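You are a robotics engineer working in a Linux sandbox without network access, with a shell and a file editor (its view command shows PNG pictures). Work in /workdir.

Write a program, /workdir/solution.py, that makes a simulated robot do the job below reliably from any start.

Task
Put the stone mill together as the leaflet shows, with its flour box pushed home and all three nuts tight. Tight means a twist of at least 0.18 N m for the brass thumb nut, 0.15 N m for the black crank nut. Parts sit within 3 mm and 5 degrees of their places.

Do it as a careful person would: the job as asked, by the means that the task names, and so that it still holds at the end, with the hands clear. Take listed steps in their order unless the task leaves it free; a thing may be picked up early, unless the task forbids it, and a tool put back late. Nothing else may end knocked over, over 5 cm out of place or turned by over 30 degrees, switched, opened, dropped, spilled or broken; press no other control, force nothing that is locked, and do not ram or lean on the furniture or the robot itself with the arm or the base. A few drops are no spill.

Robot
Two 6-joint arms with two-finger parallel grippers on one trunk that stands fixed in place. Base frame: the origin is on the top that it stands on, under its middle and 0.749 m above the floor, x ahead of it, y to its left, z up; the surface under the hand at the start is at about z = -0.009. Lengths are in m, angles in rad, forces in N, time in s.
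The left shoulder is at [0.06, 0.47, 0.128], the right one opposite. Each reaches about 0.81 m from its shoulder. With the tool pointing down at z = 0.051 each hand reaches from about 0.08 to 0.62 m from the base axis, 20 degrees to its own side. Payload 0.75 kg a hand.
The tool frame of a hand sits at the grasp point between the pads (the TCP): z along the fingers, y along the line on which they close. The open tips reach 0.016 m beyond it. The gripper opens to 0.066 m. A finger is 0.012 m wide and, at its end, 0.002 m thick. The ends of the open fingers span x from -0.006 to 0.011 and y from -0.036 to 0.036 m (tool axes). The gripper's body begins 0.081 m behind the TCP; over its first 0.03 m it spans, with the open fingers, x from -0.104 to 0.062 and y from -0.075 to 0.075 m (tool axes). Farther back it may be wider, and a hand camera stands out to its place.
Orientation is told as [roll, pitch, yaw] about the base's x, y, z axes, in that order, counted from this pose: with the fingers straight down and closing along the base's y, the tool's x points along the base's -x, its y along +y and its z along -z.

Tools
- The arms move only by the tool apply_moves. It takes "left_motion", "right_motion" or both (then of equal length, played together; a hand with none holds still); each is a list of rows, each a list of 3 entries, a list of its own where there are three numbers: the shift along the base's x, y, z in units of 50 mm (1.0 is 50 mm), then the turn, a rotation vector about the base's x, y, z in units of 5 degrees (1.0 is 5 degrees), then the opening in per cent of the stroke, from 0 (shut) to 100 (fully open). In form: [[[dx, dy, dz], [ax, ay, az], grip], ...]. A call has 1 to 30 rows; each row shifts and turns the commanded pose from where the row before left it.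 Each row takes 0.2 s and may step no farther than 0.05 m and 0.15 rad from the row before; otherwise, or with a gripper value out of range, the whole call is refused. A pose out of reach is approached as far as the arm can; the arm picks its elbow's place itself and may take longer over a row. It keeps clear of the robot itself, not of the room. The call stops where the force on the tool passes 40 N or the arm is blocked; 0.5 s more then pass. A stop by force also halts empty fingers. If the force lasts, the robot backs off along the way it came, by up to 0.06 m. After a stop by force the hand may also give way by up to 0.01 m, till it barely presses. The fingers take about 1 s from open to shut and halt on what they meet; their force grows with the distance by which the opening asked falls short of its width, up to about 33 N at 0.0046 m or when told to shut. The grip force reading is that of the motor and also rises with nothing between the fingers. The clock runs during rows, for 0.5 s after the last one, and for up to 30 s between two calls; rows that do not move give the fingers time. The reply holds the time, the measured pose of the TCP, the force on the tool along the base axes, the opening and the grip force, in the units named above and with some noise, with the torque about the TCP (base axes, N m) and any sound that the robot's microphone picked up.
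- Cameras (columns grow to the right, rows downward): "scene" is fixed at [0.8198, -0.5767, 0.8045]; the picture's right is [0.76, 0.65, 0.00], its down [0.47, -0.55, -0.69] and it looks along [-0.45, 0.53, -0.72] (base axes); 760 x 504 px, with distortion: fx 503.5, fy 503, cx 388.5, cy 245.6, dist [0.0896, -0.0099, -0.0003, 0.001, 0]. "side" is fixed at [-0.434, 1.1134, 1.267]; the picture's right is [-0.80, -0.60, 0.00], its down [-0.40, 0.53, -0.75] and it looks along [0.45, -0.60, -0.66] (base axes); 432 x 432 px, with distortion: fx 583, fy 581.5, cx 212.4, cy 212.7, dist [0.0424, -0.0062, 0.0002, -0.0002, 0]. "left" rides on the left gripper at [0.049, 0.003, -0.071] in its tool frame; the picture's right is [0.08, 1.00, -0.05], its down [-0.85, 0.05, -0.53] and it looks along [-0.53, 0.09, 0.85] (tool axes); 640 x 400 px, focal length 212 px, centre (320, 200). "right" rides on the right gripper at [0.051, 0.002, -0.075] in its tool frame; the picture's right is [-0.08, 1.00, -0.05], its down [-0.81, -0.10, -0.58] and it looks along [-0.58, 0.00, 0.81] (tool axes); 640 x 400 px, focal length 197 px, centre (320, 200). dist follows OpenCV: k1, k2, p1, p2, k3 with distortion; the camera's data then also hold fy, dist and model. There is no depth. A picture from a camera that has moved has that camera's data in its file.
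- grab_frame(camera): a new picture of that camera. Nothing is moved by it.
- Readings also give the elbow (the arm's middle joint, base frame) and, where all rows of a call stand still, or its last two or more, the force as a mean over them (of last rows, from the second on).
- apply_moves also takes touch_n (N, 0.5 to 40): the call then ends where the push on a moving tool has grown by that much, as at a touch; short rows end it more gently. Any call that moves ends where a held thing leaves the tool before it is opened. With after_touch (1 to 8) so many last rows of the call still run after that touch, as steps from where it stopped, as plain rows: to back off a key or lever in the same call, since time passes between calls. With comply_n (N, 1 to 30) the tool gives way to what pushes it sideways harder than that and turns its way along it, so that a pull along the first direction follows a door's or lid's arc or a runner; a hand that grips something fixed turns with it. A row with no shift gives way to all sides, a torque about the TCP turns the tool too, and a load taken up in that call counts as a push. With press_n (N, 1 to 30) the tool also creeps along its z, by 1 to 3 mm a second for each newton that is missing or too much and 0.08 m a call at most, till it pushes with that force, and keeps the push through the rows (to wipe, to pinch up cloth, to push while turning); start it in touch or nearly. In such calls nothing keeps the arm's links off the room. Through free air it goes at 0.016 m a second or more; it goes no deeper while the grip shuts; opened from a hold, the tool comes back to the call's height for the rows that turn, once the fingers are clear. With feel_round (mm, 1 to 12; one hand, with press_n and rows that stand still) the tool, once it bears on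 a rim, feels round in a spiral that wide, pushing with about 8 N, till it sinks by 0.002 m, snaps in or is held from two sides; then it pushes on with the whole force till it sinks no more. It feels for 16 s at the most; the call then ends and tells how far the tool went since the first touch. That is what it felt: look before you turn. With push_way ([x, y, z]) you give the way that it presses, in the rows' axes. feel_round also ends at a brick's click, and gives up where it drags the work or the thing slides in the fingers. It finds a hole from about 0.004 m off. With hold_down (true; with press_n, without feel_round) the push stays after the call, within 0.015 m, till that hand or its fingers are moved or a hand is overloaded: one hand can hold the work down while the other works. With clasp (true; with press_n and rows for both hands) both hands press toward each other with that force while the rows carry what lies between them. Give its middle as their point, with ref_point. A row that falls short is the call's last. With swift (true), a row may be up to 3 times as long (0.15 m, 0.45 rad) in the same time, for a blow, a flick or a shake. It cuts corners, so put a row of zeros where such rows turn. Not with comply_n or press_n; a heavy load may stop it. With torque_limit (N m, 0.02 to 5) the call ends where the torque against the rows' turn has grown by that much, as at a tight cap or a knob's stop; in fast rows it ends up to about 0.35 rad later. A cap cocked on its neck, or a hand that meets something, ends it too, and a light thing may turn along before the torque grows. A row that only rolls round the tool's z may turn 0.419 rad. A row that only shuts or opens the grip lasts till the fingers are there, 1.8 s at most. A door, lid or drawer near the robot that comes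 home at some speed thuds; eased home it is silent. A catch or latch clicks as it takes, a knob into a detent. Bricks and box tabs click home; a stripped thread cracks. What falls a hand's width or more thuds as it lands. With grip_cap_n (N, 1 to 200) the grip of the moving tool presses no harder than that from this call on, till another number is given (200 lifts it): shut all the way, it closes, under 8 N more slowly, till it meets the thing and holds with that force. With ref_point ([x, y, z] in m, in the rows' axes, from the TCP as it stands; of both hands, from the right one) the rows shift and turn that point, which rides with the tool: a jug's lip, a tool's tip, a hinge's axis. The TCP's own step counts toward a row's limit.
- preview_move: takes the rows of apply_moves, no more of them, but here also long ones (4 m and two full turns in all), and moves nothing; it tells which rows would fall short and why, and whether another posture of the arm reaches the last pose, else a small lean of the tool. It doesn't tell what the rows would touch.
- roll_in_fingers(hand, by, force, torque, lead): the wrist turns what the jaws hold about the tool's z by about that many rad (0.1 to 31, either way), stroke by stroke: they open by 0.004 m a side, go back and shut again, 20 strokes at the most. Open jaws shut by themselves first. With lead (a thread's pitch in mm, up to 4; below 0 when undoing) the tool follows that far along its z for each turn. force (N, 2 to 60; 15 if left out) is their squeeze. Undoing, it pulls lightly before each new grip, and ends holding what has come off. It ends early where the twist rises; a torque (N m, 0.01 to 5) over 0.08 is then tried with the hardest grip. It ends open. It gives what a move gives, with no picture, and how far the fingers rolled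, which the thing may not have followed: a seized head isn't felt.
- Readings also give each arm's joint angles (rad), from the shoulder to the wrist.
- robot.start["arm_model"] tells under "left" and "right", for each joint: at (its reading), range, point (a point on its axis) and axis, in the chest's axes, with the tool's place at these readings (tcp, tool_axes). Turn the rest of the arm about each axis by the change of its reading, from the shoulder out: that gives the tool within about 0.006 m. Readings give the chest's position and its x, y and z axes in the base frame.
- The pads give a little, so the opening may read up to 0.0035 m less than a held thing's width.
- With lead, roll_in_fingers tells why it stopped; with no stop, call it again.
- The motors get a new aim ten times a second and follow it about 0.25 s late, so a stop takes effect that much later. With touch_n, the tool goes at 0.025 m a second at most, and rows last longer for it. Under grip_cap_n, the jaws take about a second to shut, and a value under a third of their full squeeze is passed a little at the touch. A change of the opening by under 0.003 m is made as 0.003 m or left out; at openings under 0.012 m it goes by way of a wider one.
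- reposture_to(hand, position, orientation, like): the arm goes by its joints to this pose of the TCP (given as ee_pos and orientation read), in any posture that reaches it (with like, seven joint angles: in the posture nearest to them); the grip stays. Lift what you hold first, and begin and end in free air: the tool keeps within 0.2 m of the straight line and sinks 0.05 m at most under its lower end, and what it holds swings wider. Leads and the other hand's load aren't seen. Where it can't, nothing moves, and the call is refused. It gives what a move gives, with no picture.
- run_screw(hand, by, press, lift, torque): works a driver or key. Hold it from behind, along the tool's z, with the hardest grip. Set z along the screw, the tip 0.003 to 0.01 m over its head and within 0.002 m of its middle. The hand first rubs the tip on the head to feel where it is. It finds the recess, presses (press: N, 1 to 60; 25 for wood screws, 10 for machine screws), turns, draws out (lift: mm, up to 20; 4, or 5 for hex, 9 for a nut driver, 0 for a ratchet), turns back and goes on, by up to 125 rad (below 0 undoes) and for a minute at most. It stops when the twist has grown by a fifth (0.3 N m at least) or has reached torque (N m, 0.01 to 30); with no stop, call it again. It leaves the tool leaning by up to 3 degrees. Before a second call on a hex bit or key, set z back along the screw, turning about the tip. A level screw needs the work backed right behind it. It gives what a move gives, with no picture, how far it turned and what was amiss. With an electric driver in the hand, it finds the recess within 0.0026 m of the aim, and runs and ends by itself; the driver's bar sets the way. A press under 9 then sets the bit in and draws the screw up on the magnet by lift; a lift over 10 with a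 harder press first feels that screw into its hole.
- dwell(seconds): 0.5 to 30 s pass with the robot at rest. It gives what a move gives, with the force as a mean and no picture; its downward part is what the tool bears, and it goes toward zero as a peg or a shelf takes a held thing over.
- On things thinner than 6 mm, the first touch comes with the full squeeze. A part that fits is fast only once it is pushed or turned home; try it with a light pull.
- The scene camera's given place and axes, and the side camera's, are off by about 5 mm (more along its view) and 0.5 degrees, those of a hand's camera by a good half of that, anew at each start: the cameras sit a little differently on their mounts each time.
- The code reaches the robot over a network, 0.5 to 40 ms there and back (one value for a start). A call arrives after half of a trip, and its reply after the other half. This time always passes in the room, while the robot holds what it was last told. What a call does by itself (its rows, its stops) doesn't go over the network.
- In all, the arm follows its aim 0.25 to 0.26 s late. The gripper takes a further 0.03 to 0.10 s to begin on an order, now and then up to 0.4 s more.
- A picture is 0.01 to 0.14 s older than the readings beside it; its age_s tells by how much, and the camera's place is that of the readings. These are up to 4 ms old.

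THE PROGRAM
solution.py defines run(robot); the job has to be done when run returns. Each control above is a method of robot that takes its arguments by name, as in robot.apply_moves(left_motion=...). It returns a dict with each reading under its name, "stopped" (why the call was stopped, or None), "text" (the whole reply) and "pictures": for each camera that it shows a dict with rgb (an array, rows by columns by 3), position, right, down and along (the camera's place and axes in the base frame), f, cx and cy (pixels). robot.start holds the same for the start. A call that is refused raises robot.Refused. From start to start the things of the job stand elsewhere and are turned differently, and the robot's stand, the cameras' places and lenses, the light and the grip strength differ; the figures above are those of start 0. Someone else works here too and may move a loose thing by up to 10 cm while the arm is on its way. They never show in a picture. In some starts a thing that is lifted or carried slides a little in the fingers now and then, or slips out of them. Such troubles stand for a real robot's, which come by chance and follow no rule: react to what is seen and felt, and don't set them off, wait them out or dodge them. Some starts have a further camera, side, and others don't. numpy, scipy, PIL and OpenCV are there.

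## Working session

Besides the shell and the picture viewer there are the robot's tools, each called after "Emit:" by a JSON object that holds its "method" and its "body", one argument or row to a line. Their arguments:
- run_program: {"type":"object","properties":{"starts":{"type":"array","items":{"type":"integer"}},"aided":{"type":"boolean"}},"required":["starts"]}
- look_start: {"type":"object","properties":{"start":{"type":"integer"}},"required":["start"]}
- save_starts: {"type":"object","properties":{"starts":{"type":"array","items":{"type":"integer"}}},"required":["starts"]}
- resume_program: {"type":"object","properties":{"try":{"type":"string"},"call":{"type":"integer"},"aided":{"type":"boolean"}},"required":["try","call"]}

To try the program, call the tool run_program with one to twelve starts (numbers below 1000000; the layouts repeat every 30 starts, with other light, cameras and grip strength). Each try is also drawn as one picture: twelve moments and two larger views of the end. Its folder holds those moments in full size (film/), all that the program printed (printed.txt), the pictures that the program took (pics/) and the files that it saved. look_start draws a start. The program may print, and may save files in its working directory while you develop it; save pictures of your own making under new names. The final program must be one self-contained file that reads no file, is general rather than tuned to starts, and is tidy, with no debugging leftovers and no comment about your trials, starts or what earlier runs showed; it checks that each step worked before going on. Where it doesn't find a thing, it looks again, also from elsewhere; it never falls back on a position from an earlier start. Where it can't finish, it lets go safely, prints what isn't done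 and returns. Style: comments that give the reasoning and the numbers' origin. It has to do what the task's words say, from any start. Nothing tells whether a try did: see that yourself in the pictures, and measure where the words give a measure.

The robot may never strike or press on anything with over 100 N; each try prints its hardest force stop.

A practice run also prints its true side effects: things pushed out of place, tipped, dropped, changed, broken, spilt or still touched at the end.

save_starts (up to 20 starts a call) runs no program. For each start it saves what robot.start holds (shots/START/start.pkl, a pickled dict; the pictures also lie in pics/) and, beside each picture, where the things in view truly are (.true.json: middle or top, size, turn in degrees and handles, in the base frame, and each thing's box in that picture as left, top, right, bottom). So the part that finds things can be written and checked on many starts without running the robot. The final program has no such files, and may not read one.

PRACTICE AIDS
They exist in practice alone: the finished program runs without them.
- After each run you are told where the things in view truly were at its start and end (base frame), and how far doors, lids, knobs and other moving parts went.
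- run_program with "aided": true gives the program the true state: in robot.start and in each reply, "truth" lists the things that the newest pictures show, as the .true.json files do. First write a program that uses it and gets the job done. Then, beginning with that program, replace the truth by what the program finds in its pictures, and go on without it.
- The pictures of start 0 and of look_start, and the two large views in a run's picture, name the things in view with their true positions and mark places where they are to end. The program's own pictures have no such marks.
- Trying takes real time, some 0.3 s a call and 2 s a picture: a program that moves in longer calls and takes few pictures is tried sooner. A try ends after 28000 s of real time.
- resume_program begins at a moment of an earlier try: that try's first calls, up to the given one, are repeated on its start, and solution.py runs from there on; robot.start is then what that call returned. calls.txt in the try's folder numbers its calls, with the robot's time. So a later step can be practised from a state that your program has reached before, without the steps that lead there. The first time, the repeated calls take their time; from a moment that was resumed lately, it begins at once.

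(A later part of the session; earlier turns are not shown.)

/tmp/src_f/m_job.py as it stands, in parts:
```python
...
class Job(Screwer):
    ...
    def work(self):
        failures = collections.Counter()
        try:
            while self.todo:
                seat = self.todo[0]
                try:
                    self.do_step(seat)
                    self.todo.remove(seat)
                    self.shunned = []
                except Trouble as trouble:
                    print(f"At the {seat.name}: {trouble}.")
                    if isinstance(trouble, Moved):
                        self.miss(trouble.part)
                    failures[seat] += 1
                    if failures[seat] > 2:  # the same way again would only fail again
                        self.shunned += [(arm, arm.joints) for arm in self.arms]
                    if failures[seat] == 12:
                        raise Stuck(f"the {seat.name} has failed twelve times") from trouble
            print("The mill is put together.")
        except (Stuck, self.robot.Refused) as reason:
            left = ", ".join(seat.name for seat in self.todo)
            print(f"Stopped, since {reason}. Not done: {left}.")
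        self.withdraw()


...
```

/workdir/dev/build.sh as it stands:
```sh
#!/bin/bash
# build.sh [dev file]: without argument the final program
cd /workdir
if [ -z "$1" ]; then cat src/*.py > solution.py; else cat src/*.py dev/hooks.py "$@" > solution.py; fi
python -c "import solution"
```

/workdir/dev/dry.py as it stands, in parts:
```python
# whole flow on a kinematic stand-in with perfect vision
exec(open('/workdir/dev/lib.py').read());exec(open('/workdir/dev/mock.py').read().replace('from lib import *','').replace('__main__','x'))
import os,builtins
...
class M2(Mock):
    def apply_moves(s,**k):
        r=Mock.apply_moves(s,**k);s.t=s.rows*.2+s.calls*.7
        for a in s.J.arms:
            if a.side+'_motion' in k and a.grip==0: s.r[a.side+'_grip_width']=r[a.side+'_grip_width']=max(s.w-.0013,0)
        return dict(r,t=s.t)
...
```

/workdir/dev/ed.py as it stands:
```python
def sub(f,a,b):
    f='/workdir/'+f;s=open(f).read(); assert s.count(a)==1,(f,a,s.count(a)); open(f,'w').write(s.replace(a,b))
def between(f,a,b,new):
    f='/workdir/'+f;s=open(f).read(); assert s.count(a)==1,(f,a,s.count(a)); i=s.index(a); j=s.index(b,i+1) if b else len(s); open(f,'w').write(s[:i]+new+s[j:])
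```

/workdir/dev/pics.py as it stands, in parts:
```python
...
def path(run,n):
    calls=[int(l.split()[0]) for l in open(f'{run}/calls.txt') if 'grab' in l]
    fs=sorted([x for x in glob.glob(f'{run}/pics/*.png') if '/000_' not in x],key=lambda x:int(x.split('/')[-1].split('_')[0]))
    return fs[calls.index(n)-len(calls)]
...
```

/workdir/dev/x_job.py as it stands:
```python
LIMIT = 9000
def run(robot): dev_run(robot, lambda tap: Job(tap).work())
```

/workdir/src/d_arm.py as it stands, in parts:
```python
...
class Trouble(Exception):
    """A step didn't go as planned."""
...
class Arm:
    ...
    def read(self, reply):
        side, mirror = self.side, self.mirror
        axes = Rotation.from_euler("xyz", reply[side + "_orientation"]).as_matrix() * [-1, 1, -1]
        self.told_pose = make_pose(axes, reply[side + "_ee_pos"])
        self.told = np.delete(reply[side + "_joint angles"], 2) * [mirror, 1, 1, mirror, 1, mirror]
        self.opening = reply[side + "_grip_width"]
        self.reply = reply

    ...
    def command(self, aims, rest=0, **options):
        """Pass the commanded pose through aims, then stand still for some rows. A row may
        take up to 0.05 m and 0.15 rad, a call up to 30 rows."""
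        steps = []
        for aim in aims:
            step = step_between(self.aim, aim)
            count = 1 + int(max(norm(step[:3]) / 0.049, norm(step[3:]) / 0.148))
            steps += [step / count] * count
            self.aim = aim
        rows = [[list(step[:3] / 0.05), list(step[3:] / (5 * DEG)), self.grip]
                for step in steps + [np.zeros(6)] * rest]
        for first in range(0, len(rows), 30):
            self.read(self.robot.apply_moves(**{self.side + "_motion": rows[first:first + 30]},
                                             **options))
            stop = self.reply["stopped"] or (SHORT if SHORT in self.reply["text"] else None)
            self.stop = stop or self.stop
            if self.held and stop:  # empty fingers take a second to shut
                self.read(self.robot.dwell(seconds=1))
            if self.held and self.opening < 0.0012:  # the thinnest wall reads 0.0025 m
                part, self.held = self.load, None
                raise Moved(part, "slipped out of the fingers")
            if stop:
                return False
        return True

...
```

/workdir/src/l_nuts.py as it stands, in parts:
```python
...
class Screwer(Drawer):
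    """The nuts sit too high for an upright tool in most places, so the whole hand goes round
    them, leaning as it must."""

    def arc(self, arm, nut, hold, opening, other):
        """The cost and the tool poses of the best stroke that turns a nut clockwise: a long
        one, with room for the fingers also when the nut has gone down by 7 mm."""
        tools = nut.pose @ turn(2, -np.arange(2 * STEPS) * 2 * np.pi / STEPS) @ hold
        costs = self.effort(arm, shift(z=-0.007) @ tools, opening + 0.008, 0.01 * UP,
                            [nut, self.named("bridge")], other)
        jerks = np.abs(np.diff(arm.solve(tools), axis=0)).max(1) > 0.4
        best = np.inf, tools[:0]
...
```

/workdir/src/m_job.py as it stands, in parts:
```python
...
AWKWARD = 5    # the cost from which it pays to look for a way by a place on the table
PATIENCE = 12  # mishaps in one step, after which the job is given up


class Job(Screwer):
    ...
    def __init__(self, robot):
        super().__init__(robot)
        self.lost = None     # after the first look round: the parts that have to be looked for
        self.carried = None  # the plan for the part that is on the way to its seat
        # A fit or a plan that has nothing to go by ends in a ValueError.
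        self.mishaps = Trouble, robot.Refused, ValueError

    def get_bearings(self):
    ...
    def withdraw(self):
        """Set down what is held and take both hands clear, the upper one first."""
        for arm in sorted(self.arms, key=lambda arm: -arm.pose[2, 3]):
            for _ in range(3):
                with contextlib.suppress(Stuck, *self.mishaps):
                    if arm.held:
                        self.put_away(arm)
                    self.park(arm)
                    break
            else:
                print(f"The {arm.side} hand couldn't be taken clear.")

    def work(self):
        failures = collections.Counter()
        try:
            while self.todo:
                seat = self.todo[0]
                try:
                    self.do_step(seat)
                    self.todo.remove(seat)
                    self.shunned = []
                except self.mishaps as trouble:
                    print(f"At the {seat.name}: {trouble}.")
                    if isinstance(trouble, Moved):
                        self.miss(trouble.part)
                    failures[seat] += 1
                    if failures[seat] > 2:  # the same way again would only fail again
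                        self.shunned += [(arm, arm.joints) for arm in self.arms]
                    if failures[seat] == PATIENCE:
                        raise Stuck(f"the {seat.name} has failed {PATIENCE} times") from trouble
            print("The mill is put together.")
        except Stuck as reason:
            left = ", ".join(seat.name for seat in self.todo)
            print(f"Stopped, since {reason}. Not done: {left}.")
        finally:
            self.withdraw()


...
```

```bash
cd /workdir && cat > /tmp/e3.py <<'EOF'
import sys
sys.path.insert(0,'/workdir/dev')
from ed import *
f='src/m_job.py'
sub(f,'''        # A fit or a plan that has nothing to go by ends in a ValueError.
        self.mishaps = Trouble, robot.Refused, ValueError
''','')
sub(f,'''after which the job is given up
''','''after which the job is given up
MISHAPS = Trouble, ValueError  # the latter ends a fit or a plan that has nothing to go by
''')
sub(f,'suppress(Stuck, *self.mishaps)','suppress(Stuck, self.robot.Refused, *MISHAPS)')
sub(f,'except self.mishaps as','except MISHAPS as')
sub(f,'except Stuck as reason:','except (Stuck, self.robot.Refused) as reason:')
f='src/d_arm.py'
between(f,'''            self.read(self.robot.apply_moves(''','''            stop = self.reply''','''            motion = {self.side + "_motion": rows[first:first + 30]}
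            try:
                self.read(self.robot.apply_moves(**motion, **options))
            except self.robot.Refused as refusal:
                self.stop = "refused"
                raise Trouble(f"a move of the {self.side} arm was refused") from refusal
''')
sub('src/l_nuts.py','''    """The nuts sit too high for an upright tool in most places, so the whole hand goes round
    them, leaning as it must."""
''','''    """The whole hand goes round a nut, not just the wrist's roll. So the tool may lean where an
    upright one would be out of reach or in the other hand's way."""
''')
EOF
python /tmp/e3.py && dev/build.sh && dev/par.sh dev/dry.py 23 24 25 26 27 28 29 18
```

```text
23 84s sim 1755 [casL2.9/-10 [pilL3.6/-10 [busL4.9/40 !3s !2s !2s [bedR4.9/10 runL5.4/40 <r a135 t20> <l a285 t0> <r a128 t20> cager0>-90 <l a158 t10>
24 63s sim 1709 [runR3.7/-10 [hopR2.3/-6 !4s !2s runR5.6/50 casR5.4/-30 <r a293 t0> <r a300 t0> <r a293 t0> cager0>-90 <l a75 t50>
25 77s sim 1629 [busL4.1/0 [pilL3.4/0 !2s briR4.7/40 <l a300 t0> <l a285 t0> <l a300 t0> cager0>-90 <l a165 t10>
26 76s sim 1692 [briL3.1/0 !2s [bedR5.0/-10 runL5.3/40 !2s <l a143 t20> [thuNR3.7/10 <l a285 t0> <l a150 t10> [craR4.0/0 cager0>-90 <l a203 t10>
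27 92s sim 1746 [hopL3.0/-6 !9s !3s [runL6.3/10 runL5.6/50 casL4.7/20 !4s [briR4.9/10 <l a120 t20> [thuNR4.1/20 <l a285 t0> <l a143 t20> cager0>-90 <l a135 t20>
28 57s sim 1812 [runL3.8/0 [casL3.4/0 !2s [busR5.5/10 casL4.5/20 <l a98 t20> [thuNR4.5/20 <l a293 t0> <r a90 t30> [craR4.4/0 cager0>-90 <l a120 t30>
29 85s sim 1625 !2s !3s !2s runL5.4/40 !3s [casR5.0/-10 [briR4.3/0 <l a278 t0> [thuNR3.5/-10 <l a293 t0> <l a285 t0> [craR3.6/0 cager0>-90 <l a285 t10>
18 67s sim 1668 [briL5.1/30 !3s [thuNL3.1/0 !3s [busR4.8/-10 [bedR4.7/0 runL6.3/50 <l a300 t0> <l a285 t0> <l a300 t0> [craR4.5/20 cager0>-90 <l a293 t10>
```

```bash
cd /workdir && dev/build.sh dev/x_job.py && rm -rf backup/src_batchF && cp -r src backup/src_batchF && df -h . | tail -1 && du -sh runs
```

```text
/dev/vda        252G  8.0G   74G  10% /
6.2G	runs
```

Emit:
{"method": "run_program", "body": {
  "starts": [301,302,303,317,322,323,324,325,326,327,328,329],
  "aided": true
}}

```text
start 301: the program ran to its end; ended at 2529 s after 1381 calls; force stops 1, the hardest at 40 N; side effects: none; picture: runs/033_start301/film.png
truly, at the start (base frame, m): flour box middle [0.409, 0.12, 0.013], turned 83.0 degrees; brass bush middle [0.217, -0.004, 0.005], turned 60.0 degrees; grey bed stone middle [0.227, -0.242, 0.001], turned -4.0 degrees; steel spindle middle [0.575, -0.165, 0.07], turned -97.0 degrees; beige runner stone middle [0.101, -0.01, 0.002], turned 150.0 degrees; stone casing middle [0.133, 0.229, 0.015], turned 119.0 degrees; wooden hopper middle [0.117, -0.3, 0.014], turned 29.0 degrees; black pillar middle [0.476, 0.233, 0.015], turned -161.0 degrees; black pillar middle [0.513, -0.11, 0.015], turned -109.0 degrees; green bridge middle [0.383, -0.398, -0.002],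 turned -62.0 degrees; orange crank middle [0.23, -0.175, 0.018], turned 165.0 degrees; brass thumb nut middle [0.269, -0.109, 0.0], turned 14.0 degrees; brass thumb nut middle [0.485, -0.034, 0.0], turned -34.0 degrees; black crank nut middle [0.09, -0.082, 0.002], turned 3.0 degrees; leaflet middle [0.634, 0.252, 0.136], turned -91.0 degrees; spindle block middle [0.575, -0.165, 0.006], turned -104.0 degrees
truly, at the end (base frame, m): flour box middle [0.36, -0.069, 0.021], turned -92.0 degrees; brass bush middle [0.379, -0.07, 0.058], turned 155.0 degrees; grey bed stone middle [0.379, -0.07, 0.066], turned -92.0 degrees; steel spindle middle [0.379, -0.07, 0.122], turned -100.0 degrees; beige runner stone middle [0.379, -0.07, 0.083], turned -9.0 degrees; stone casing middle [0.379, -0.07, 0.079], turned 88.0 degrees; wooden hopper middle [0.38, -0.07, 0.115], turned 98.0 degrees; black pillar middle [0.38, -0.015, 0.122], turned 99.0 degrees; black pillar middle [0.378, -0.125, 0.122], turned -105.0 degrees; green bridge middle [0.379, -0.069, 0.149], turned 89.0 degrees; orange crank middle [0.377, -0.108, 0.201], turned -93.0 degrees; brass thumb nut middle [0.377, -0.125, 0.161], turned 12.0 degrees; brass thumb nut middle [0.381, -0.015, 0.161], turned -11.0 degrees; black crank nut middle [0.379, -0.07, 0.196], turned -9.0 degrees
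At the box: the box slipped out of the fingers.
At the bed: the bed lies otherwise than planned.
At the runner: the runner lies otherwise than planned.
The mill is put together.

start 302: the program ran to its end; ended at 2497 s after 1360 calls; force stops 12, the hardest at 40 N; side effects: none; picture: runs/033_start302/film.png
truly, at the start (base frame, m): flour box middle [0.402, 0.196, 0.015], turned 17.0 degrees; brass bush middle [0.299, 0.053, 0.008], turned -144.0 degrees; grey bed stone middle [0.141, -0.046, 0.004], turned 80.0 degrees; steel spindle middle [0.453, -0.29, 0.072], turned -166.0 degrees; beige runner stone middle [0.246, -0.031, 0.005], turned 67.0 degrees; stone casing middle [0.198, 0.24, 0.017], turned -132.0 degrees; wooden hopper middle [0.506, -0.138, 0.017], turned -69.0 degrees; black pillar middle [0.444, 0.09, 0.017], turned 168.0 degrees; black pillar middle [0.36, 0.308, 0.017], turned 130.0 degrees; green bridge middle [0.293, -0.322, 0.001], turned 30.0 degrees; orange crank middle [0.152, -0.608, 0.021], turned 78.0 degrees; brass thumb nut middle [0.43, -0.468, 0.003], turned 170.0 degrees; brass thumb nut middle [0.239, -0.155, 0.003], turned 10.0 degrees; black crank nut middle [0.246, -0.493, 0.005], turned 174.0 degrees; spindle block middle [0.453, -0.29, 0.009], turned -104.0 degrees; leaflet middle [0.609, 0.192, 0.123], turned -90.0 degrees
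truly, at the end (base frame, m): flour box middle [0.313, -0.114, 0.024], turned -88.0 degrees; brass bush middle [0.333, -0.114, 0.06], turned -61.0 degrees; grey bed stone middle [0.333, -0.115, 0.068], turned -88.0 degrees; steel spindle middle [0.333, -0.114, 0.123], turned 175.0 degrees; beige runner stone middle [0.333, -0.114, 0.084], turned -180.0 degrees; stone casing middle [0.333, -0.115, 0.081], turned -88.0 degrees; wooden hopper middle [0.334, -0.114, 0.116], turned -69.0 degrees; black pillar middle [0.335, -0.168, 0.124], turned -131.0 degrees; black pillar middle [0.331, -0.061, 0.124], turned 113.0 degrees; green bridge middle [0.333, -0.114, 0.15], turned 92.0 degrees; orange crank middle [0.335, -0.153, 0.201], turned -87.0 degrees; brass thumb nut middle [0.331, -0.06, 0.162], turned -103.0 degrees; brass thumb nut middle [0.334, -0.169, 0.162], turned 114.0 degrees; black crank nut middle [0.333, -0.115, 0.196], turned -1.0 degrees; spindle block middle [0.452, -0.292, 0.009], turned -104.0 degrees
At the spindle: the spindle lies otherwise than planned.
At the runner: the runner lies otherwise than planned.
The mill is put together.

start 303: the program ran to its end; ended at 2430 s after 1195 calls; force stops 1, the hardest at 40 N; side effects: mill knob is still touched; picture: runs/033_start303/film.png
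truly, at the start (base frame, m): flour box middle [0.401, 0.184, 0.013], turned 66.0 degrees; brass bush middle [0.488, 0.026, 0.006], turned 71.0 degrees; grey bed stone middle [0.226, -0.416, 0.002], turned -54.0 degrees; steel spindle middle [0.462, -0.164, 0.069], turned 110.0 degrees; beige runner stone middle [0.22, -0.05, 0.003], turned 1.0 degrees; stone casing middle [0.466, -0.269, 0.015], turned -106.0 degrees; wooden hopper middle [0.256, 0.156, 0.015], turned -136.0 degrees; black pillar middle [0.509, 0.15, 0.015], turned 30.0 degrees; black pillar middle [0.261, 0.037, 0.015], turned -173.0 degrees; green bridge middle [0.619, -0.071, -0.001], turned -76.0 degrees; orange crank middle [0.323, -0.193, 0.019], turned 97.0 degrees; brass thumb nut middle [0.21, -0.146, 0.002], turned -96.0 degrees; brass thumb nut middle [0.324, 0.318, 0.002], turned -72.0 degrees; black crank nut middle [0.261, -0.253, 0.003], turned 0.0 degrees; spindle block middle [0.462, -0.164, 0.007], turned -74.0 degrees; leaflet middle [0.641, 0.246, 0.129], turned -86.0 degrees
truly, at the end (base frame, m): flour box middle [0.369, -0.039, 0.022], turned -86.0 degrees; grey bed stone middle [0.388, -0.038, 0.065], turned -86.0 degrees; steel spindle middle [0.388, -0.039, 0.119], turned 95.0 degrees; beige runner stone middle [0.388, -0.038, 0.081], turned 3.0 degrees; stone casing middle [0.389, -0.038, 0.078], turned -86.0 degrees; wooden hopper middle [0.389, -0.038, 0.112], turned -100.0 degrees; black pillar middle [0.384, 0.014, 0.12], turned -55.0 degrees; black pillar middle [0.393, -0.091, 0.12], turned -108.0 degrees; green bridge middle [0.388, -0.039, 0.145], turned -86.0 degrees; orange crank middle [0.392, -0.078, 0.192], turned -85.0 degrees; brass thumb nut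 middle [0.392, -0.091, 0.157], turned 162.0 degrees; brass thumb nut middle [0.384, 0.015, 0.157], turned 161.0 degrees; black crank nut middle [0.388, -0.043, 0.198], turned -79.0 degrees; spindle block middle [0.462, -0.165, 0.007], turned -74.0 degrees; leaflet middle [0.641, 0.246, 0.129], turned -86.0 degrees
At the box: the box isn't where it was.
At the bed: the bed lies otherwise than planned.
At the bridge: the bridge had to be dragged into reach.
At the bridge: the bridge had to be dragged into reach.
At the crank nut: the crank nut doesn't go on.
Stopped, since there is no place for the crank nut. Not done: crank nut.
The right hand couldn't be taken clear.

start 317: the program ran to its end; ended at 2530 s after 1206 calls; force stops 4, the hardest at 42 N; side effects: none; picture: runs/033_start317/film.png
truly, at the start (base frame, m): flour box middle [0.022, -0.231, 0.014], turned 49.0 degrees; brass bush middle [0.356, 0.118, 0.006], turned 159.0 degrees; grey bed stone middle [0.179, 0.22, 0.002], turned -143.0 degrees; steel spindle middle [0.171, -0.128, 0.07], turned -40.0 degrees; beige runner stone middle [0.019, 0.144, 0.003], turned 10.0 degrees; stone casing middle [0.375, 0.279, 0.016], turned -158.0 degrees; wooden hopper middle [0.601, 0.296, 0.015], turned 161.0 degrees; black pillar middle [0.486, 0.118, 0.016], turned -14.0 degrees; black pillar middle [0.32, -0.036, 0.016], turned 49.0 degrees; green bridge middle [0.293, -0.113, -0.001], turned 108.0 degrees; orange crank middle [-0.078, -0.053, 0.019], turned -42.0 degrees; brass thumb nut middle [0.073, -0.042, 0.002], turned -156.0 degrees; brass thumb nut middle [0.268, 0.238, 0.002], turned -44.0 degrees; black crank nut middle [0.07, 0.072, 0.003], turned 36.0 degrees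; spindle block middle [0.171, -0.129, 0.007], turned -90.0 degrees; leaflet middle [0.661, 0.078, 0.121], turned -138.0 degrees
truly, at the end (base frame, m): flour box middle [0.226, 0.093, 0.022], turned -141.0 degrees; grey bed stone middle [0.238, 0.079, 0.066], turned 39.0 degrees; steel spindle middle [0.238, 0.078, 0.121], turned -57.0 degrees; beige runner stone middle [0.238, 0.079, 0.082], turned -53.0 degrees; stone casing middle [0.238, 0.078, 0.079], turned 39.0 degrees; wooden hopper middle [0.238, 0.077, 0.114], turned 125.0 degrees; black pillar middle [0.197, 0.045, 0.121], turned -113.0 degrees; black pillar middle [0.28, 0.112, 0.121], turned -6.0 degrees; green bridge middle [0.238, 0.079, 0.147], turned 39.0 degrees; orange crank middle [0.21, 0.053, 0.198], turned -139.0 degrees; brass thumb nut middle [0.28, 0.112, 0.159], turned -65.0 degrees; brass thumb nut middle [0.196, 0.044, 0.159], turned -59.0 degrees; black crank nut middle [0.238, 0.078, 0.194], turned -128.0 degrees
At the box: the bed lies otherwise than planned.
At the bed: the bed isn't where it was.
At the bed: the bed lies otherwise than planned.
At the spindle: the spindle lies otherwise than planned.
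At the spindle: the spindle lies otherwise than planned.
At the spindle: the spindle lies otherwise than planned.
At the spindle: the spindle lies otherwise than planned.
At the spindle: the spindle lies otherwise than planned.
At the spindle: the spindle lies otherwise than planned.
At the spindle: the spindle lies otherwise than planned.
The mill is put together.

start 322: the program ran to its end; ended at 2818 s after 1502 calls; force stops 0; side effects: none; picture: runs/033_start322/film.png
truly, at the start (base frame, m): flour box middle [0.119, 0.304, 0.013], turned -72.0 degrees; brass bush middle [0.433, -0.317, 0.005], turned 19.0 degrees; grey bed stone middle [0.177, 0.016, 0.001], turned -11.0 degrees; steel spindle middle [0.382, -0.275, 0.073], turned 55.0 degrees; beige runner stone middle [0.124, -0.283, 0.002], turned 95.0 degrees; stone casing middle [0.191, -0.173, 0.015], turned -91.0 degrees; wooden hopper middle [0.385, 0.103, 0.014], turned -110.0 degrees; black pillar middle [0.251, 0.21, 0.015], turned -143.0 degrees; black pillar middle [0.378, 0.231, 0.015], turned 82.0 degrees; green bridge middle [0.564, -0.25, -0.003], turned -164.0 degrees; orange crank middle [0.481, -0.415, 0.019], turned 85.0 degrees; brass thumb nut middle [0.337, -0.466, 0.0], turned -110.0 degrees; brass thumb nut middle [0.483, -0.123, 0.0], turned -116.0 degrees; black crank nut middle [0.077, -0.104, 0.002], turned -11.0 degrees; spindle block middle [0.382, -0.275, 0.006], turned -109.0 degrees
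truly, at the end (base frame, m): flour box middle [0.325, -0.047, 0.022], turned -90.0 degrees; brass bush middle [0.345, -0.048, 0.061], turned -34.0 degrees; grey bed stone middle [0.345, -0.048, 0.069], turned -90.0 degrees; steel spindle middle [0.346, -0.048, 0.128], turned 89.0 degrees; beige runner stone middle [0.346, -0.048, 0.087], turned -179.0 degrees; stone casing middle [0.346, -0.048, 0.083], turned -90.0 degrees; wooden hopper middle [0.346, -0.047, 0.121], turned -80.0 degrees; black pillar middle [0.346, -0.106, 0.129], turned -138.0 degrees; black pillar middle [0.346, 0.009, 0.129], turned 65.0 degrees; green bridge middle [0.346, -0.048, 0.157], turned -90.0 degrees; orange crank middle [0.347, -0.089, 0.211], turned -89.0 degrees; brass thumb nut middle [0.345, -0.106, 0.17], turned 65.0 degrees; brass thumb nut middle [0.346, 0.01, 0.17], turned 37.0 degrees; black crank nut middle [0.347, -0.049, 0.207], turned 144.0 degrees; spindle block middle [0.381, -0.276, 0.006], turned -109.0 degrees
At the box: the bed lies otherwise than planned.
At the bush: the bush isn't where it was.
At the spindle: the spindle lies otherwise than planned.
At the runner: the runner lies otherwise than planned.
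The mill is put together.

start 323: the program ran to its end; ended at 2813 s after 1420 calls; force stops 0; side effects: none; picture: runs/033_start323/film.png
truly, at the start (base frame, m): flour box middle [0.299, 0.474, 0.013], turned -147.0 degrees; brass bush middle [0.485, -0.07, 0.005], turned -165.0 degrees; grey bed stone middle [0.304, -0.132, 0.002], turned 144.0 degrees; steel spindle middle [0.388, -0.096, 0.069], turned -28.0 degrees; beige runner stone middle [0.25, 0.306, 0.003], turned 151.0 degrees; stone casing middle [0.143, -0.043, 0.015], turned 73.0 degrees; wooden hopper middle [0.004, -0.201, 0.015], turned -51.0 degrees; black pillar middle [0.175, 0.05, 0.015], turned -20.0 degrees; black pillar middle [0.154, 0.129, 0.015], turned -45.0 degrees; green bridge middle [0.451, 0.086, -0.001], turned 50.0 degrees; orange crank middle [0.496, -0.328, 0.019], turned 84.0 degrees; brass thumb nut middle [0.157, -0.301, 0.001], turned 98.0 degrees; brass thumb nut middle [0.567, -0.165, 0.001], turned 40.0 degrees; black crank nut middle [0.254, -0.04, 0.003], turned 136.0 degrees; spindle block middle [0.388, -0.097, 0.006], turned -60.0 degrees; leaflet middle [0.56, 0.401, 0.122], turned -78.0 degrees
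truly, at the end (base frame, m): flour box middle [0.307, 0.05, 0.022], turned -88.0 degrees; brass bush middle [0.326, 0.052, 0.058], turned 33.0 degrees; grey bed stone middle [0.327, 0.052, 0.065], turned 92.0 degrees; steel spindle middle [0.326, 0.051, 0.12], turned -4.0 degrees; beige runner stone middle [0.326, 0.052, 0.082], turned 1.0 degrees; stone casing middle [0.326, 0.052, 0.079], turned 92.0 degrees; wooden hopper middle [0.324, 0.051, 0.118], turned -124.0 degrees; black pillar middle [0.329, -0.002, 0.121], turned -97.0 degrees; black pillar middle [0.324, 0.105, 0.121], turned -27.0 degrees; green bridge middle [0.327, 0.052, 0.147], turned 92.0 degrees; orange crank middle [0.329, 0.013, 0.198], turned -86.0 degrees; brass thumb nut middle [0.328, -0.003, 0.159], turned -31.0 degrees; brass thumb nut middle [0.324, 0.105, 0.159], turned -88.0 degrees; black crank nut middle [0.327, 0.051, 0.194], turned 148.0 degrees; leaflet middle [0.56, 0.401, 0.122], turned -78.0 degrees
At the bed: the bed lies otherwise than planned.
At the spindle: the spindle lies otherwise than planned.
At the spindle: the spindle lies otherwise than planned.
At the spindle: the spindle lies otherwise than planned.
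At the runner: the runner lies otherwise than planned.
At the bridge: the bridge isn't where it was.
At the bridge: the bridge had to be dragged into reach.
At the bridge: the bridge had to be dragged into reach.
The mill is put together.

start 324: the program ran to its end; ended at 2533 s after 1348 calls; force stops 0; side effects: none; picture: runs/033_start324/film.png
truly, at the start (base frame, m): flour box middle [0.224, 0.325, 0.012], turned 22.0 degrees; brass bush middle [0.227, -0.488, 0.004], turned 115.0 degrees; grey bed stone middle [0.154, 0.119, 0.0], turned -56.0 degrees; steel spindle middle [0.505, -0.171, 0.068], turned -8.0 degrees; beige runner stone middle [0.475, -0.038, 0.002], turned 114.0 degrees; stone casing middle [0.447, 0.114, 0.014], turned 69.0 degrees; wooden hopper middle [0.217, -0.143, 0.013], turned 178.0 degrees; black pillar middle [0.222, -0.054, 0.014], turned 22.0 degrees; black pillar middle [0.255, 0.159, 0.014], turned 73.0 degrees; green bridge middle [0.164, -0.224, -0.003], turned 4.0 degrees; orange crank middle [0.452, -0.456, 0.018], turned 9.0 degrees; brass thumb nut middle [0.116, -0.008, 0.0], turned -66.0 degrees; brass thumb nut middle [0.403, -0.277, 0.0], turned 21.0 degrees; black crank nut middle [0.53, -0.271, 0.001], turned 7.0 degrees; spindle block middle [0.505, -0.171, 0.005], turned -100.0 degrees
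truly, at the end (base frame, m): flour box middle [0.365, -0.096, 0.02], turned -83.0 degrees; brass bush middle [0.384, -0.094, 0.056], turned 92.0 degrees; grey bed stone middle [0.384, -0.094, 0.064], turned -84.0 degrees; steel spindle middle [0.384, -0.094, 0.119], turned 1.0 degrees; beige runner stone middle [0.384, -0.093, 0.081], turned 7.0 degrees; stone casing middle [0.384, -0.094, 0.077], turned 97.0 degrees; wooden hopper middle [0.385, -0.093, 0.112], turned 78.0 degrees; black pillar middle [0.391, -0.147, 0.119], turned -61.0 degrees; black pillar middle [0.378, -0.041, 0.119], turned 94.0 degrees; green bridge middle [0.384, -0.093, 0.145], turned 97.0 degrees; orange crank middle [0.389, -0.131, 0.196], turned -82.0 degrees; brass thumb nut middle [0.378, -0.04, 0.157], turned 68.0 degrees; brass thumb nut middle [0.39, -0.147, 0.157], turned -129.0 degrees; black crank nut middle [0.384, -0.094, 0.192], turned 38.0 degrees
At the box: the runner lies otherwise than planned.
At the bed: the bed lies otherwise than planned.
The mill is put together.

start 325: the program ran to its end; ended at 2838 s after 1453 calls; force stops 2, the hardest at 59 N; side effects: none; picture: runs/033_start325/film.png
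truly, at the start (base frame, m): flour box middle [0.331, 0.46, 0.018], turned -22.0 degrees; brass bush middle [0.19, 0.085, 0.011], turned 179.0 degrees; grey bed stone middle [0.495, 0.092, 0.007], turned 169.0 degrees; steel spindle middle [0.382, -0.15, 0.073], turned -106.0 degrees; beige runner stone middle [0.412, 0.285, 0.008], turned -26.0 degrees; stone casing middle [0.062, 0.278, 0.02], turned 98.0 degrees; wooden hopper middle [0.145, -0.209, 0.02], turned -124.0 degrees; black pillar middle [0.226, 0.087, 0.02], turned -99.0 degrees; black pillar middle [0.202, 0.262, 0.02], turned -45.0 degrees; green bridge middle [0.557, -0.088, 0.004], turned 52.0 degrees; orange crank middle [0.428, -0.201, 0.024], turned -164.0 degrees; brass thumb nut middle [0.296, -0.218, 0.007], turned -162.0 degrees; brass thumb nut middle [0.323, -0.313, 0.007], turned 114.0 degrees; black crank nut middle [0.227, 0.203, 0.008], turned -60.0 degrees; spindle block middle [0.383, -0.15, 0.012], turned -75.0 degrees
truly, at the end (base frame, m): flour box middle [0.312, 0.095, 0.027], turned -89.0 degrees; brass bush middle [0.33, 0.095, 0.062], turned -32.0 degrees; grey bed stone middle [0.331, 0.096, 0.069], turned -89.0 degrees; steel spindle middle [0.33, 0.095, 0.123], turned -96.0 degrees; beige runner stone middle [0.33, 0.095, 0.086], turned -1.0 degrees; stone casing middle [0.331, 0.096, 0.083], turned -89.0 degrees; wooden hopper middle [0.33, 0.096, 0.117], turned -91.0 degrees; black pillar middle [0.331, 0.043, 0.124], turned 102.0 degrees; black pillar middle [0.329, 0.149, 0.124], turned 108.0 degrees; green bridge middle [0.33, 0.096, 0.149], turned 91.0 degrees; orange crank middle [0.341, 0.055, 0.2], turned -83.0 degrees; brass thumb nut middle [0.329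, 0.148, 0.161], turned -117.0 degrees; brass thumb nut middle [0.332, 0.043, 0.161], turned 124.0 degrees; black crank nut middle [0.227, 0.203, 0.008], turned -60.0 degrees; leaflet middle [0.617, 0.368, 0.125], turned -88.0 degrees
At the bed: the bed isn't where it was.
At the bed: the bed lies otherwise than planned.
At the spindle: the spindle lies otherwise than planned.
At the runner: the runner lies otherwise than planned.
At the pillar: the pillar slipped out of the fingers.
At the bridge: the bridge doesn't go on.
At the crank: the crank isn't where it was.
Stopped, since the crank is nowhere to be seen. Not done: crank, crank nut.

start 326: the program ran to its end; ended at 2422 s after 1224 calls; force stops 0; side effects: none; picture: runs/033_start326/film.png
truly, at the start (base frame, m): flour box middle [0.329, 0.298, 0.015], turned -52.0 degrees; brass bush middle [0.295, 0.025, 0.007], turned 55.0 degrees; grey bed stone middle [0.223, -0.138, 0.003], turned 172.0 degrees; steel spindle middle [0.464, -0.038, 0.075], turned -113.0 degrees; beige runner stone middle [0.152, 0.253, 0.004], turned -57.0 degrees; stone casing middle [0.43, 0.483, 0.017], turned 146.0 degrees; wooden hopper middle [0.312, -0.141, 0.017], turned -78.0 degrees; black pillar middle [0.248, 0.249, 0.017], turned -117.0 degrees; black pillar middle [0.477, 0.122, 0.017], turned 152.0 degrees; green bridge middle [0.17, 0.086, 0.0], turned -144.0 degrees; orange crank middle [0.435, -0.264, 0.021], turned -150.0 degrees; brass thumb nut middle [0.446, -0.337, 0.002], turned -158.0 degrees; brass thumb nut middle [0.325, -0.239, 0.002], turned 30.0 degrees; black crank nut middle [0.203, 0.188, 0.004], turned -46.0 degrees; spindle block middle [0.464, -0.038, 0.008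], turned -108.0 degrees
truly, at the end (base frame, m): flour box middle [0.376, 0.113, 0.024], turned -89.0 degrees; brass bush middle [0.397, 0.115, 0.063], turned -79.0 degrees; grey bed stone middle [0.397, 0.115, 0.071], turned -90.0 degrees; steel spindle middle [0.397, 0.115, 0.13], turned -95.0 degrees; beige runner stone middle [0.397, 0.115, 0.089], turned -179.0 degrees; stone casing middle [0.396, 0.115, 0.085], turned 91.0 degrees; wooden hopper middle [0.397, 0.115, 0.123], turned -61.0 degrees; black pillar middle [0.397, 0.057, 0.131], turned 155.0 degrees; black pillar middle [0.396, 0.172, 0.131], turned -149.0 degrees; green bridge middle [0.397, 0.115, 0.158], turned -89.0 degrees; orange crank middle [0.398, 0.073, 0.213], turned -88.0 degrees; brass thumb nut middle [0.395, 0.172, 0.171], turned -43.0 degrees; brass thumb nut middle [0.398, 0.057, 0.171], turned 70.0 degrees; black crank nut middle [0.396, 0.114, 0.208], turned 12.0 degrees; leaflet middle [0.657, 0.445, 0.134], turned -93.0 degrees
At the bed: the bed lies otherwise than planned.
At the bed: the bed isn't where it was.
At the bed: the bed lies otherwise than planned.
At the runner: the runner lies otherwise than planned.
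At the casing: the casing slipped out of the fingers.
The mill is put together.

start 327: the program ran to its end; ended at 3468 s after 1720 calls; force stops 15, the hardest at 40 N; side effects: none; picture: runs/033_start327/film.png
truly, at the start (base frame, m): flour box middle [0.372, 0.379, 0.017], turned -123.0 degrees; brass bush middle [0.146, -0.069, 0.009], turned -47.0 degrees; grey bed stone middle [0.188, 0.224, 0.005], turned 67.0 degrees; steel spindle middle [0.347, -0.151, 0.076], turned 63.0 degrees; beige runner stone middle [0.179, 0.353, 0.006], turned 22.0 degrees; stone casing middle [0.505, 0.138, 0.019], turned -111.0 degrees; wooden hopper middle [0.219, 0.037, 0.018], turned -26.0 degrees; black pillar middle [0.414, 0.194, 0.019], turned 138.0 degrees; black pillar middle [0.325, 0.232, 0.019], turned -79.0 degrees; green bridge middle [0.491, -0.104, 0.001], turned 167.0 degrees; orange crank middle [0.412, -0.254, 0.023], turned 7.0 degrees; brass thumb nut middle [0.103, -0.257, 0.004], turned 159.0 degrees; brass thumb nut middle [0.609, -0.198, 0.004], turned 64.0 degrees; black crank nut middle [0.505, 0.009, 0.006], turned -70.0 degrees; spindle block middle [0.347, -0.151, 0.01], turned -93.0 degrees
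truly, at the end (base frame, m): flour box middle [0.373, 0.053, 0.026], turned -91.0 degrees; brass bush middle [0.393, 0.054, 0.064], turned -57.0 degrees; grey bed stone middle [0.393, 0.053, 0.072], turned 89.0 degrees; steel spindle middle [0.393, 0.053, 0.13], turned -9.0 degrees; beige runner stone middle [0.393, 0.053, 0.09], turned 177.0 degrees; stone casing middle [0.392, 0.053, 0.086], turned -92.0 degrees; wooden hopper middle [0.392, 0.054, 0.123], turned 36.0 degrees; black pillar middle [0.394, 0.111, 0.131], turned 122.0 degrees; black pillar middle [0.391, -0.004, 0.131], turned -78.0 degrees; green bridge middle [0.393, 0.053, 0.159], turned -92.0 degrees; orange crank middle [0.39, 0.012, 0.212], turned -92.0 degrees; brass thumb nut middle [0.391, -0.004, 0.171], turned 59.0 degrees; brass thumb nut middle [0.394, 0.11, 0.171], turned -18.0 degrees; black crank nut middle [0.392, 0.052, 0.208], turned -144.0 degrees
At the bed: the bed isn't where it was.
At the bed: the bed lies otherwise than planned.
At the spindle: the spindle lies otherwise than planned.
At the spindle: the spindle lies otherwise than planned.
At the runner: the runner lies otherwise than planned.
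At the crank: the right arm doesn't reach there.
At the crank: the crank isn't where it was.
At the crank: the crank lies otherwise than planned.
At the crank: the crank isn't where it was.
The mill is put together.

start 328: the program ran to its end; ended at 2854 s after 1582 calls; force stops 1, the hardest at 40 N; side effects: none; picture: runs/033_start328/film.png
truly, at the start (base frame, m): flour box middle [0.433, 0.237, 0.009], turned 43.0 degrees; brass bush middle [0.437, -0.156, 0.002], turned 155.0 degrees; grey bed stone middle [0.527, 0.385, -0.002], turned -30.0 degrees; steel spindle middle [0.502, -0.082, 0.063], turned -98.0 degrees; beige runner stone middle [0.311, 0.129, 0.0], turned 24.0 degrees; stone casing middle [0.318, 0.029, 0.011], turned 38.0 degrees; wooden hopper middle [0.543, 0.046, 0.011], turned -29.0 degrees; black pillar middle [0.555, 0.451, 0.011], turned 18.0 degrees; black pillar middle [0.176, 0.288, 0.011], turned 157.0 degrees; green bridge middle [0.274, -0.133, -0.005], turned 121.0 degrees; orange crank middle [0.39, -0.281, 0.015], turned -149.0 degrees; brass thumb nut middle [0.177, 0.059, -0.002], turned 170.0 degrees; brass thumb nut middle [0.621, -0.164, -0.002], turned -158.0 degrees; black crank nut middle [0.406, -0.124, -0.001], turned 165.0 degrees; spindle block middle [0.502, -0.082, 0.003], turned -85.0 degrees
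truly, at the end (base frame, m): flour box middle [0.405, 0.067, 0.017], turned -96.0 degrees; brass bush middle [0.423, 0.066, 0.052], turned -85.0 degrees; grey bed stone middle [0.424, 0.065, 0.059], turned -96.0 degrees; steel spindle middle [0.424, 0.065, 0.112], turned -105.0 degrees; beige runner stone middle [0.423, 0.066, 0.075], turned 169.0 degrees; stone casing middle [0.423, 0.065, 0.072], turned -96.0 degrees; wooden hopper middle [0.423, 0.065, 0.106], turned 56.0 degrees; black pillar middle [0.429, 0.117, 0.113], turned -108.0 degrees; black pillar middle [0.418, 0.014, 0.113], turned 43.0 degrees; green bridge middle [0.424, 0.066, 0.138], turned 84.0 degrees; orange crank middle [0.42, 0.029, 0.187], turned -96.0 degrees; brass thumb nut middle [0.418, 0.014, 0.149], turned -121.0 degrees; brass thumb nut middle [0.429, 0.117, 0.149], turned -94.0 degrees; black crank nut middle [0.424, 0.065, 0.182], turned -54.0 degrees
At the box: the runner lies otherwise than planned.
At the box: the runner isn't where it was.
At the box: the runner lies otherwise than planned.
At the bed: the bed lies otherwise than planned.
At the spindle: the spindle lies otherwise than planned.
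The mill is put together.

start 329: the program ran to its end; ended at 2422 s after 1247 calls; force stops 0; side effects: none; picture: runs/033_start329/film.png
truly, at the start (base frame, m): flour box middle [0.253, 0.576, 0.018], turned 66.0 degrees; brass bush middle [0.476, 0.141, 0.01], turned -66.0 degrees; grey bed stone middle [0.308, 0.287, 0.007], turned -42.0 degrees; steel spindle middle [0.529, 0.027, 0.074], turned 107.0 degrees; beige runner stone middle [0.313, -0.047, 0.008], turned -128.0 degrees; stone casing middle [0.071, -0.131, 0.02], turned -67.0 degrees; wooden hopper middle [0.157, 0.277, 0.019], turned 108.0 degrees; black pillar middle [0.327, 0.354, 0.02], turned 169.0 degrees; black pillar middle [0.396, 0.317, 0.02], turned 105.0 degrees; green bridge middle [0.415, -0.268, 0.004], turned -40.0 degrees; orange crank middle [0.219, -0.21, 0.024], turned -2.0 degrees; brass thumb nut middle [0.213, 0.0, 0.006], turned -180.0 degrees; brass thumb nut middle [0.44, -0.183, 0.006], turned 163.0 degrees; black crank nut middle [0.399, 0.02, 0.008], turned -92.0 degrees; leaflet middle [0.572, 0.479, 0.124], turned -87.0 degrees; spindle block middle [0.529, 0.027, 0.011], turned -69.0 degrees
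truly, at the end (base frame, m): flour box middle [0.296, 0.149, 0.026], turned -85.0 degrees; grey bed stone middle [0.315, 0.15, 0.07], turned -86.0 degrees; steel spindle middle [0.315, 0.15, 0.125], turned 87.0 degrees; beige runner stone middle [0.315, 0.151, 0.087], turned -177.0 degrees; stone casing middle [0.315, 0.151, 0.083], turned -85.0 degrees; wooden hopper middle [0.315, 0.15, 0.118], turned 78.0 degrees; black pillar middle [0.319, 0.096, 0.125], turned 97.0 degrees; black pillar middle [0.311, 0.204, 0.125], turned 47.0 degrees; green bridge middle [0.316, 0.151, 0.151], turned -85.0 degrees; orange crank middle [0.319, 0.112, 0.202], turned -85.0 degrees; brass thumb nut middle [0.32, 0.097, 0.163], turned 31.0 degrees; brass thumb nut middle [0.31, 0.204, 0.163], turned 147.0 degrees; black crank nut middle [0.315, 0.149, 0.198], turned -118.0 degrees; leaflet middle [0.572, 0.479, 0.124], turned -87.0 degrees
At the bed: the bed lies otherwise than planned.
At the spindle: the spindle lies otherwise than planned.
At the runner: the runner lies otherwise than planned.
The mill is put together.
```

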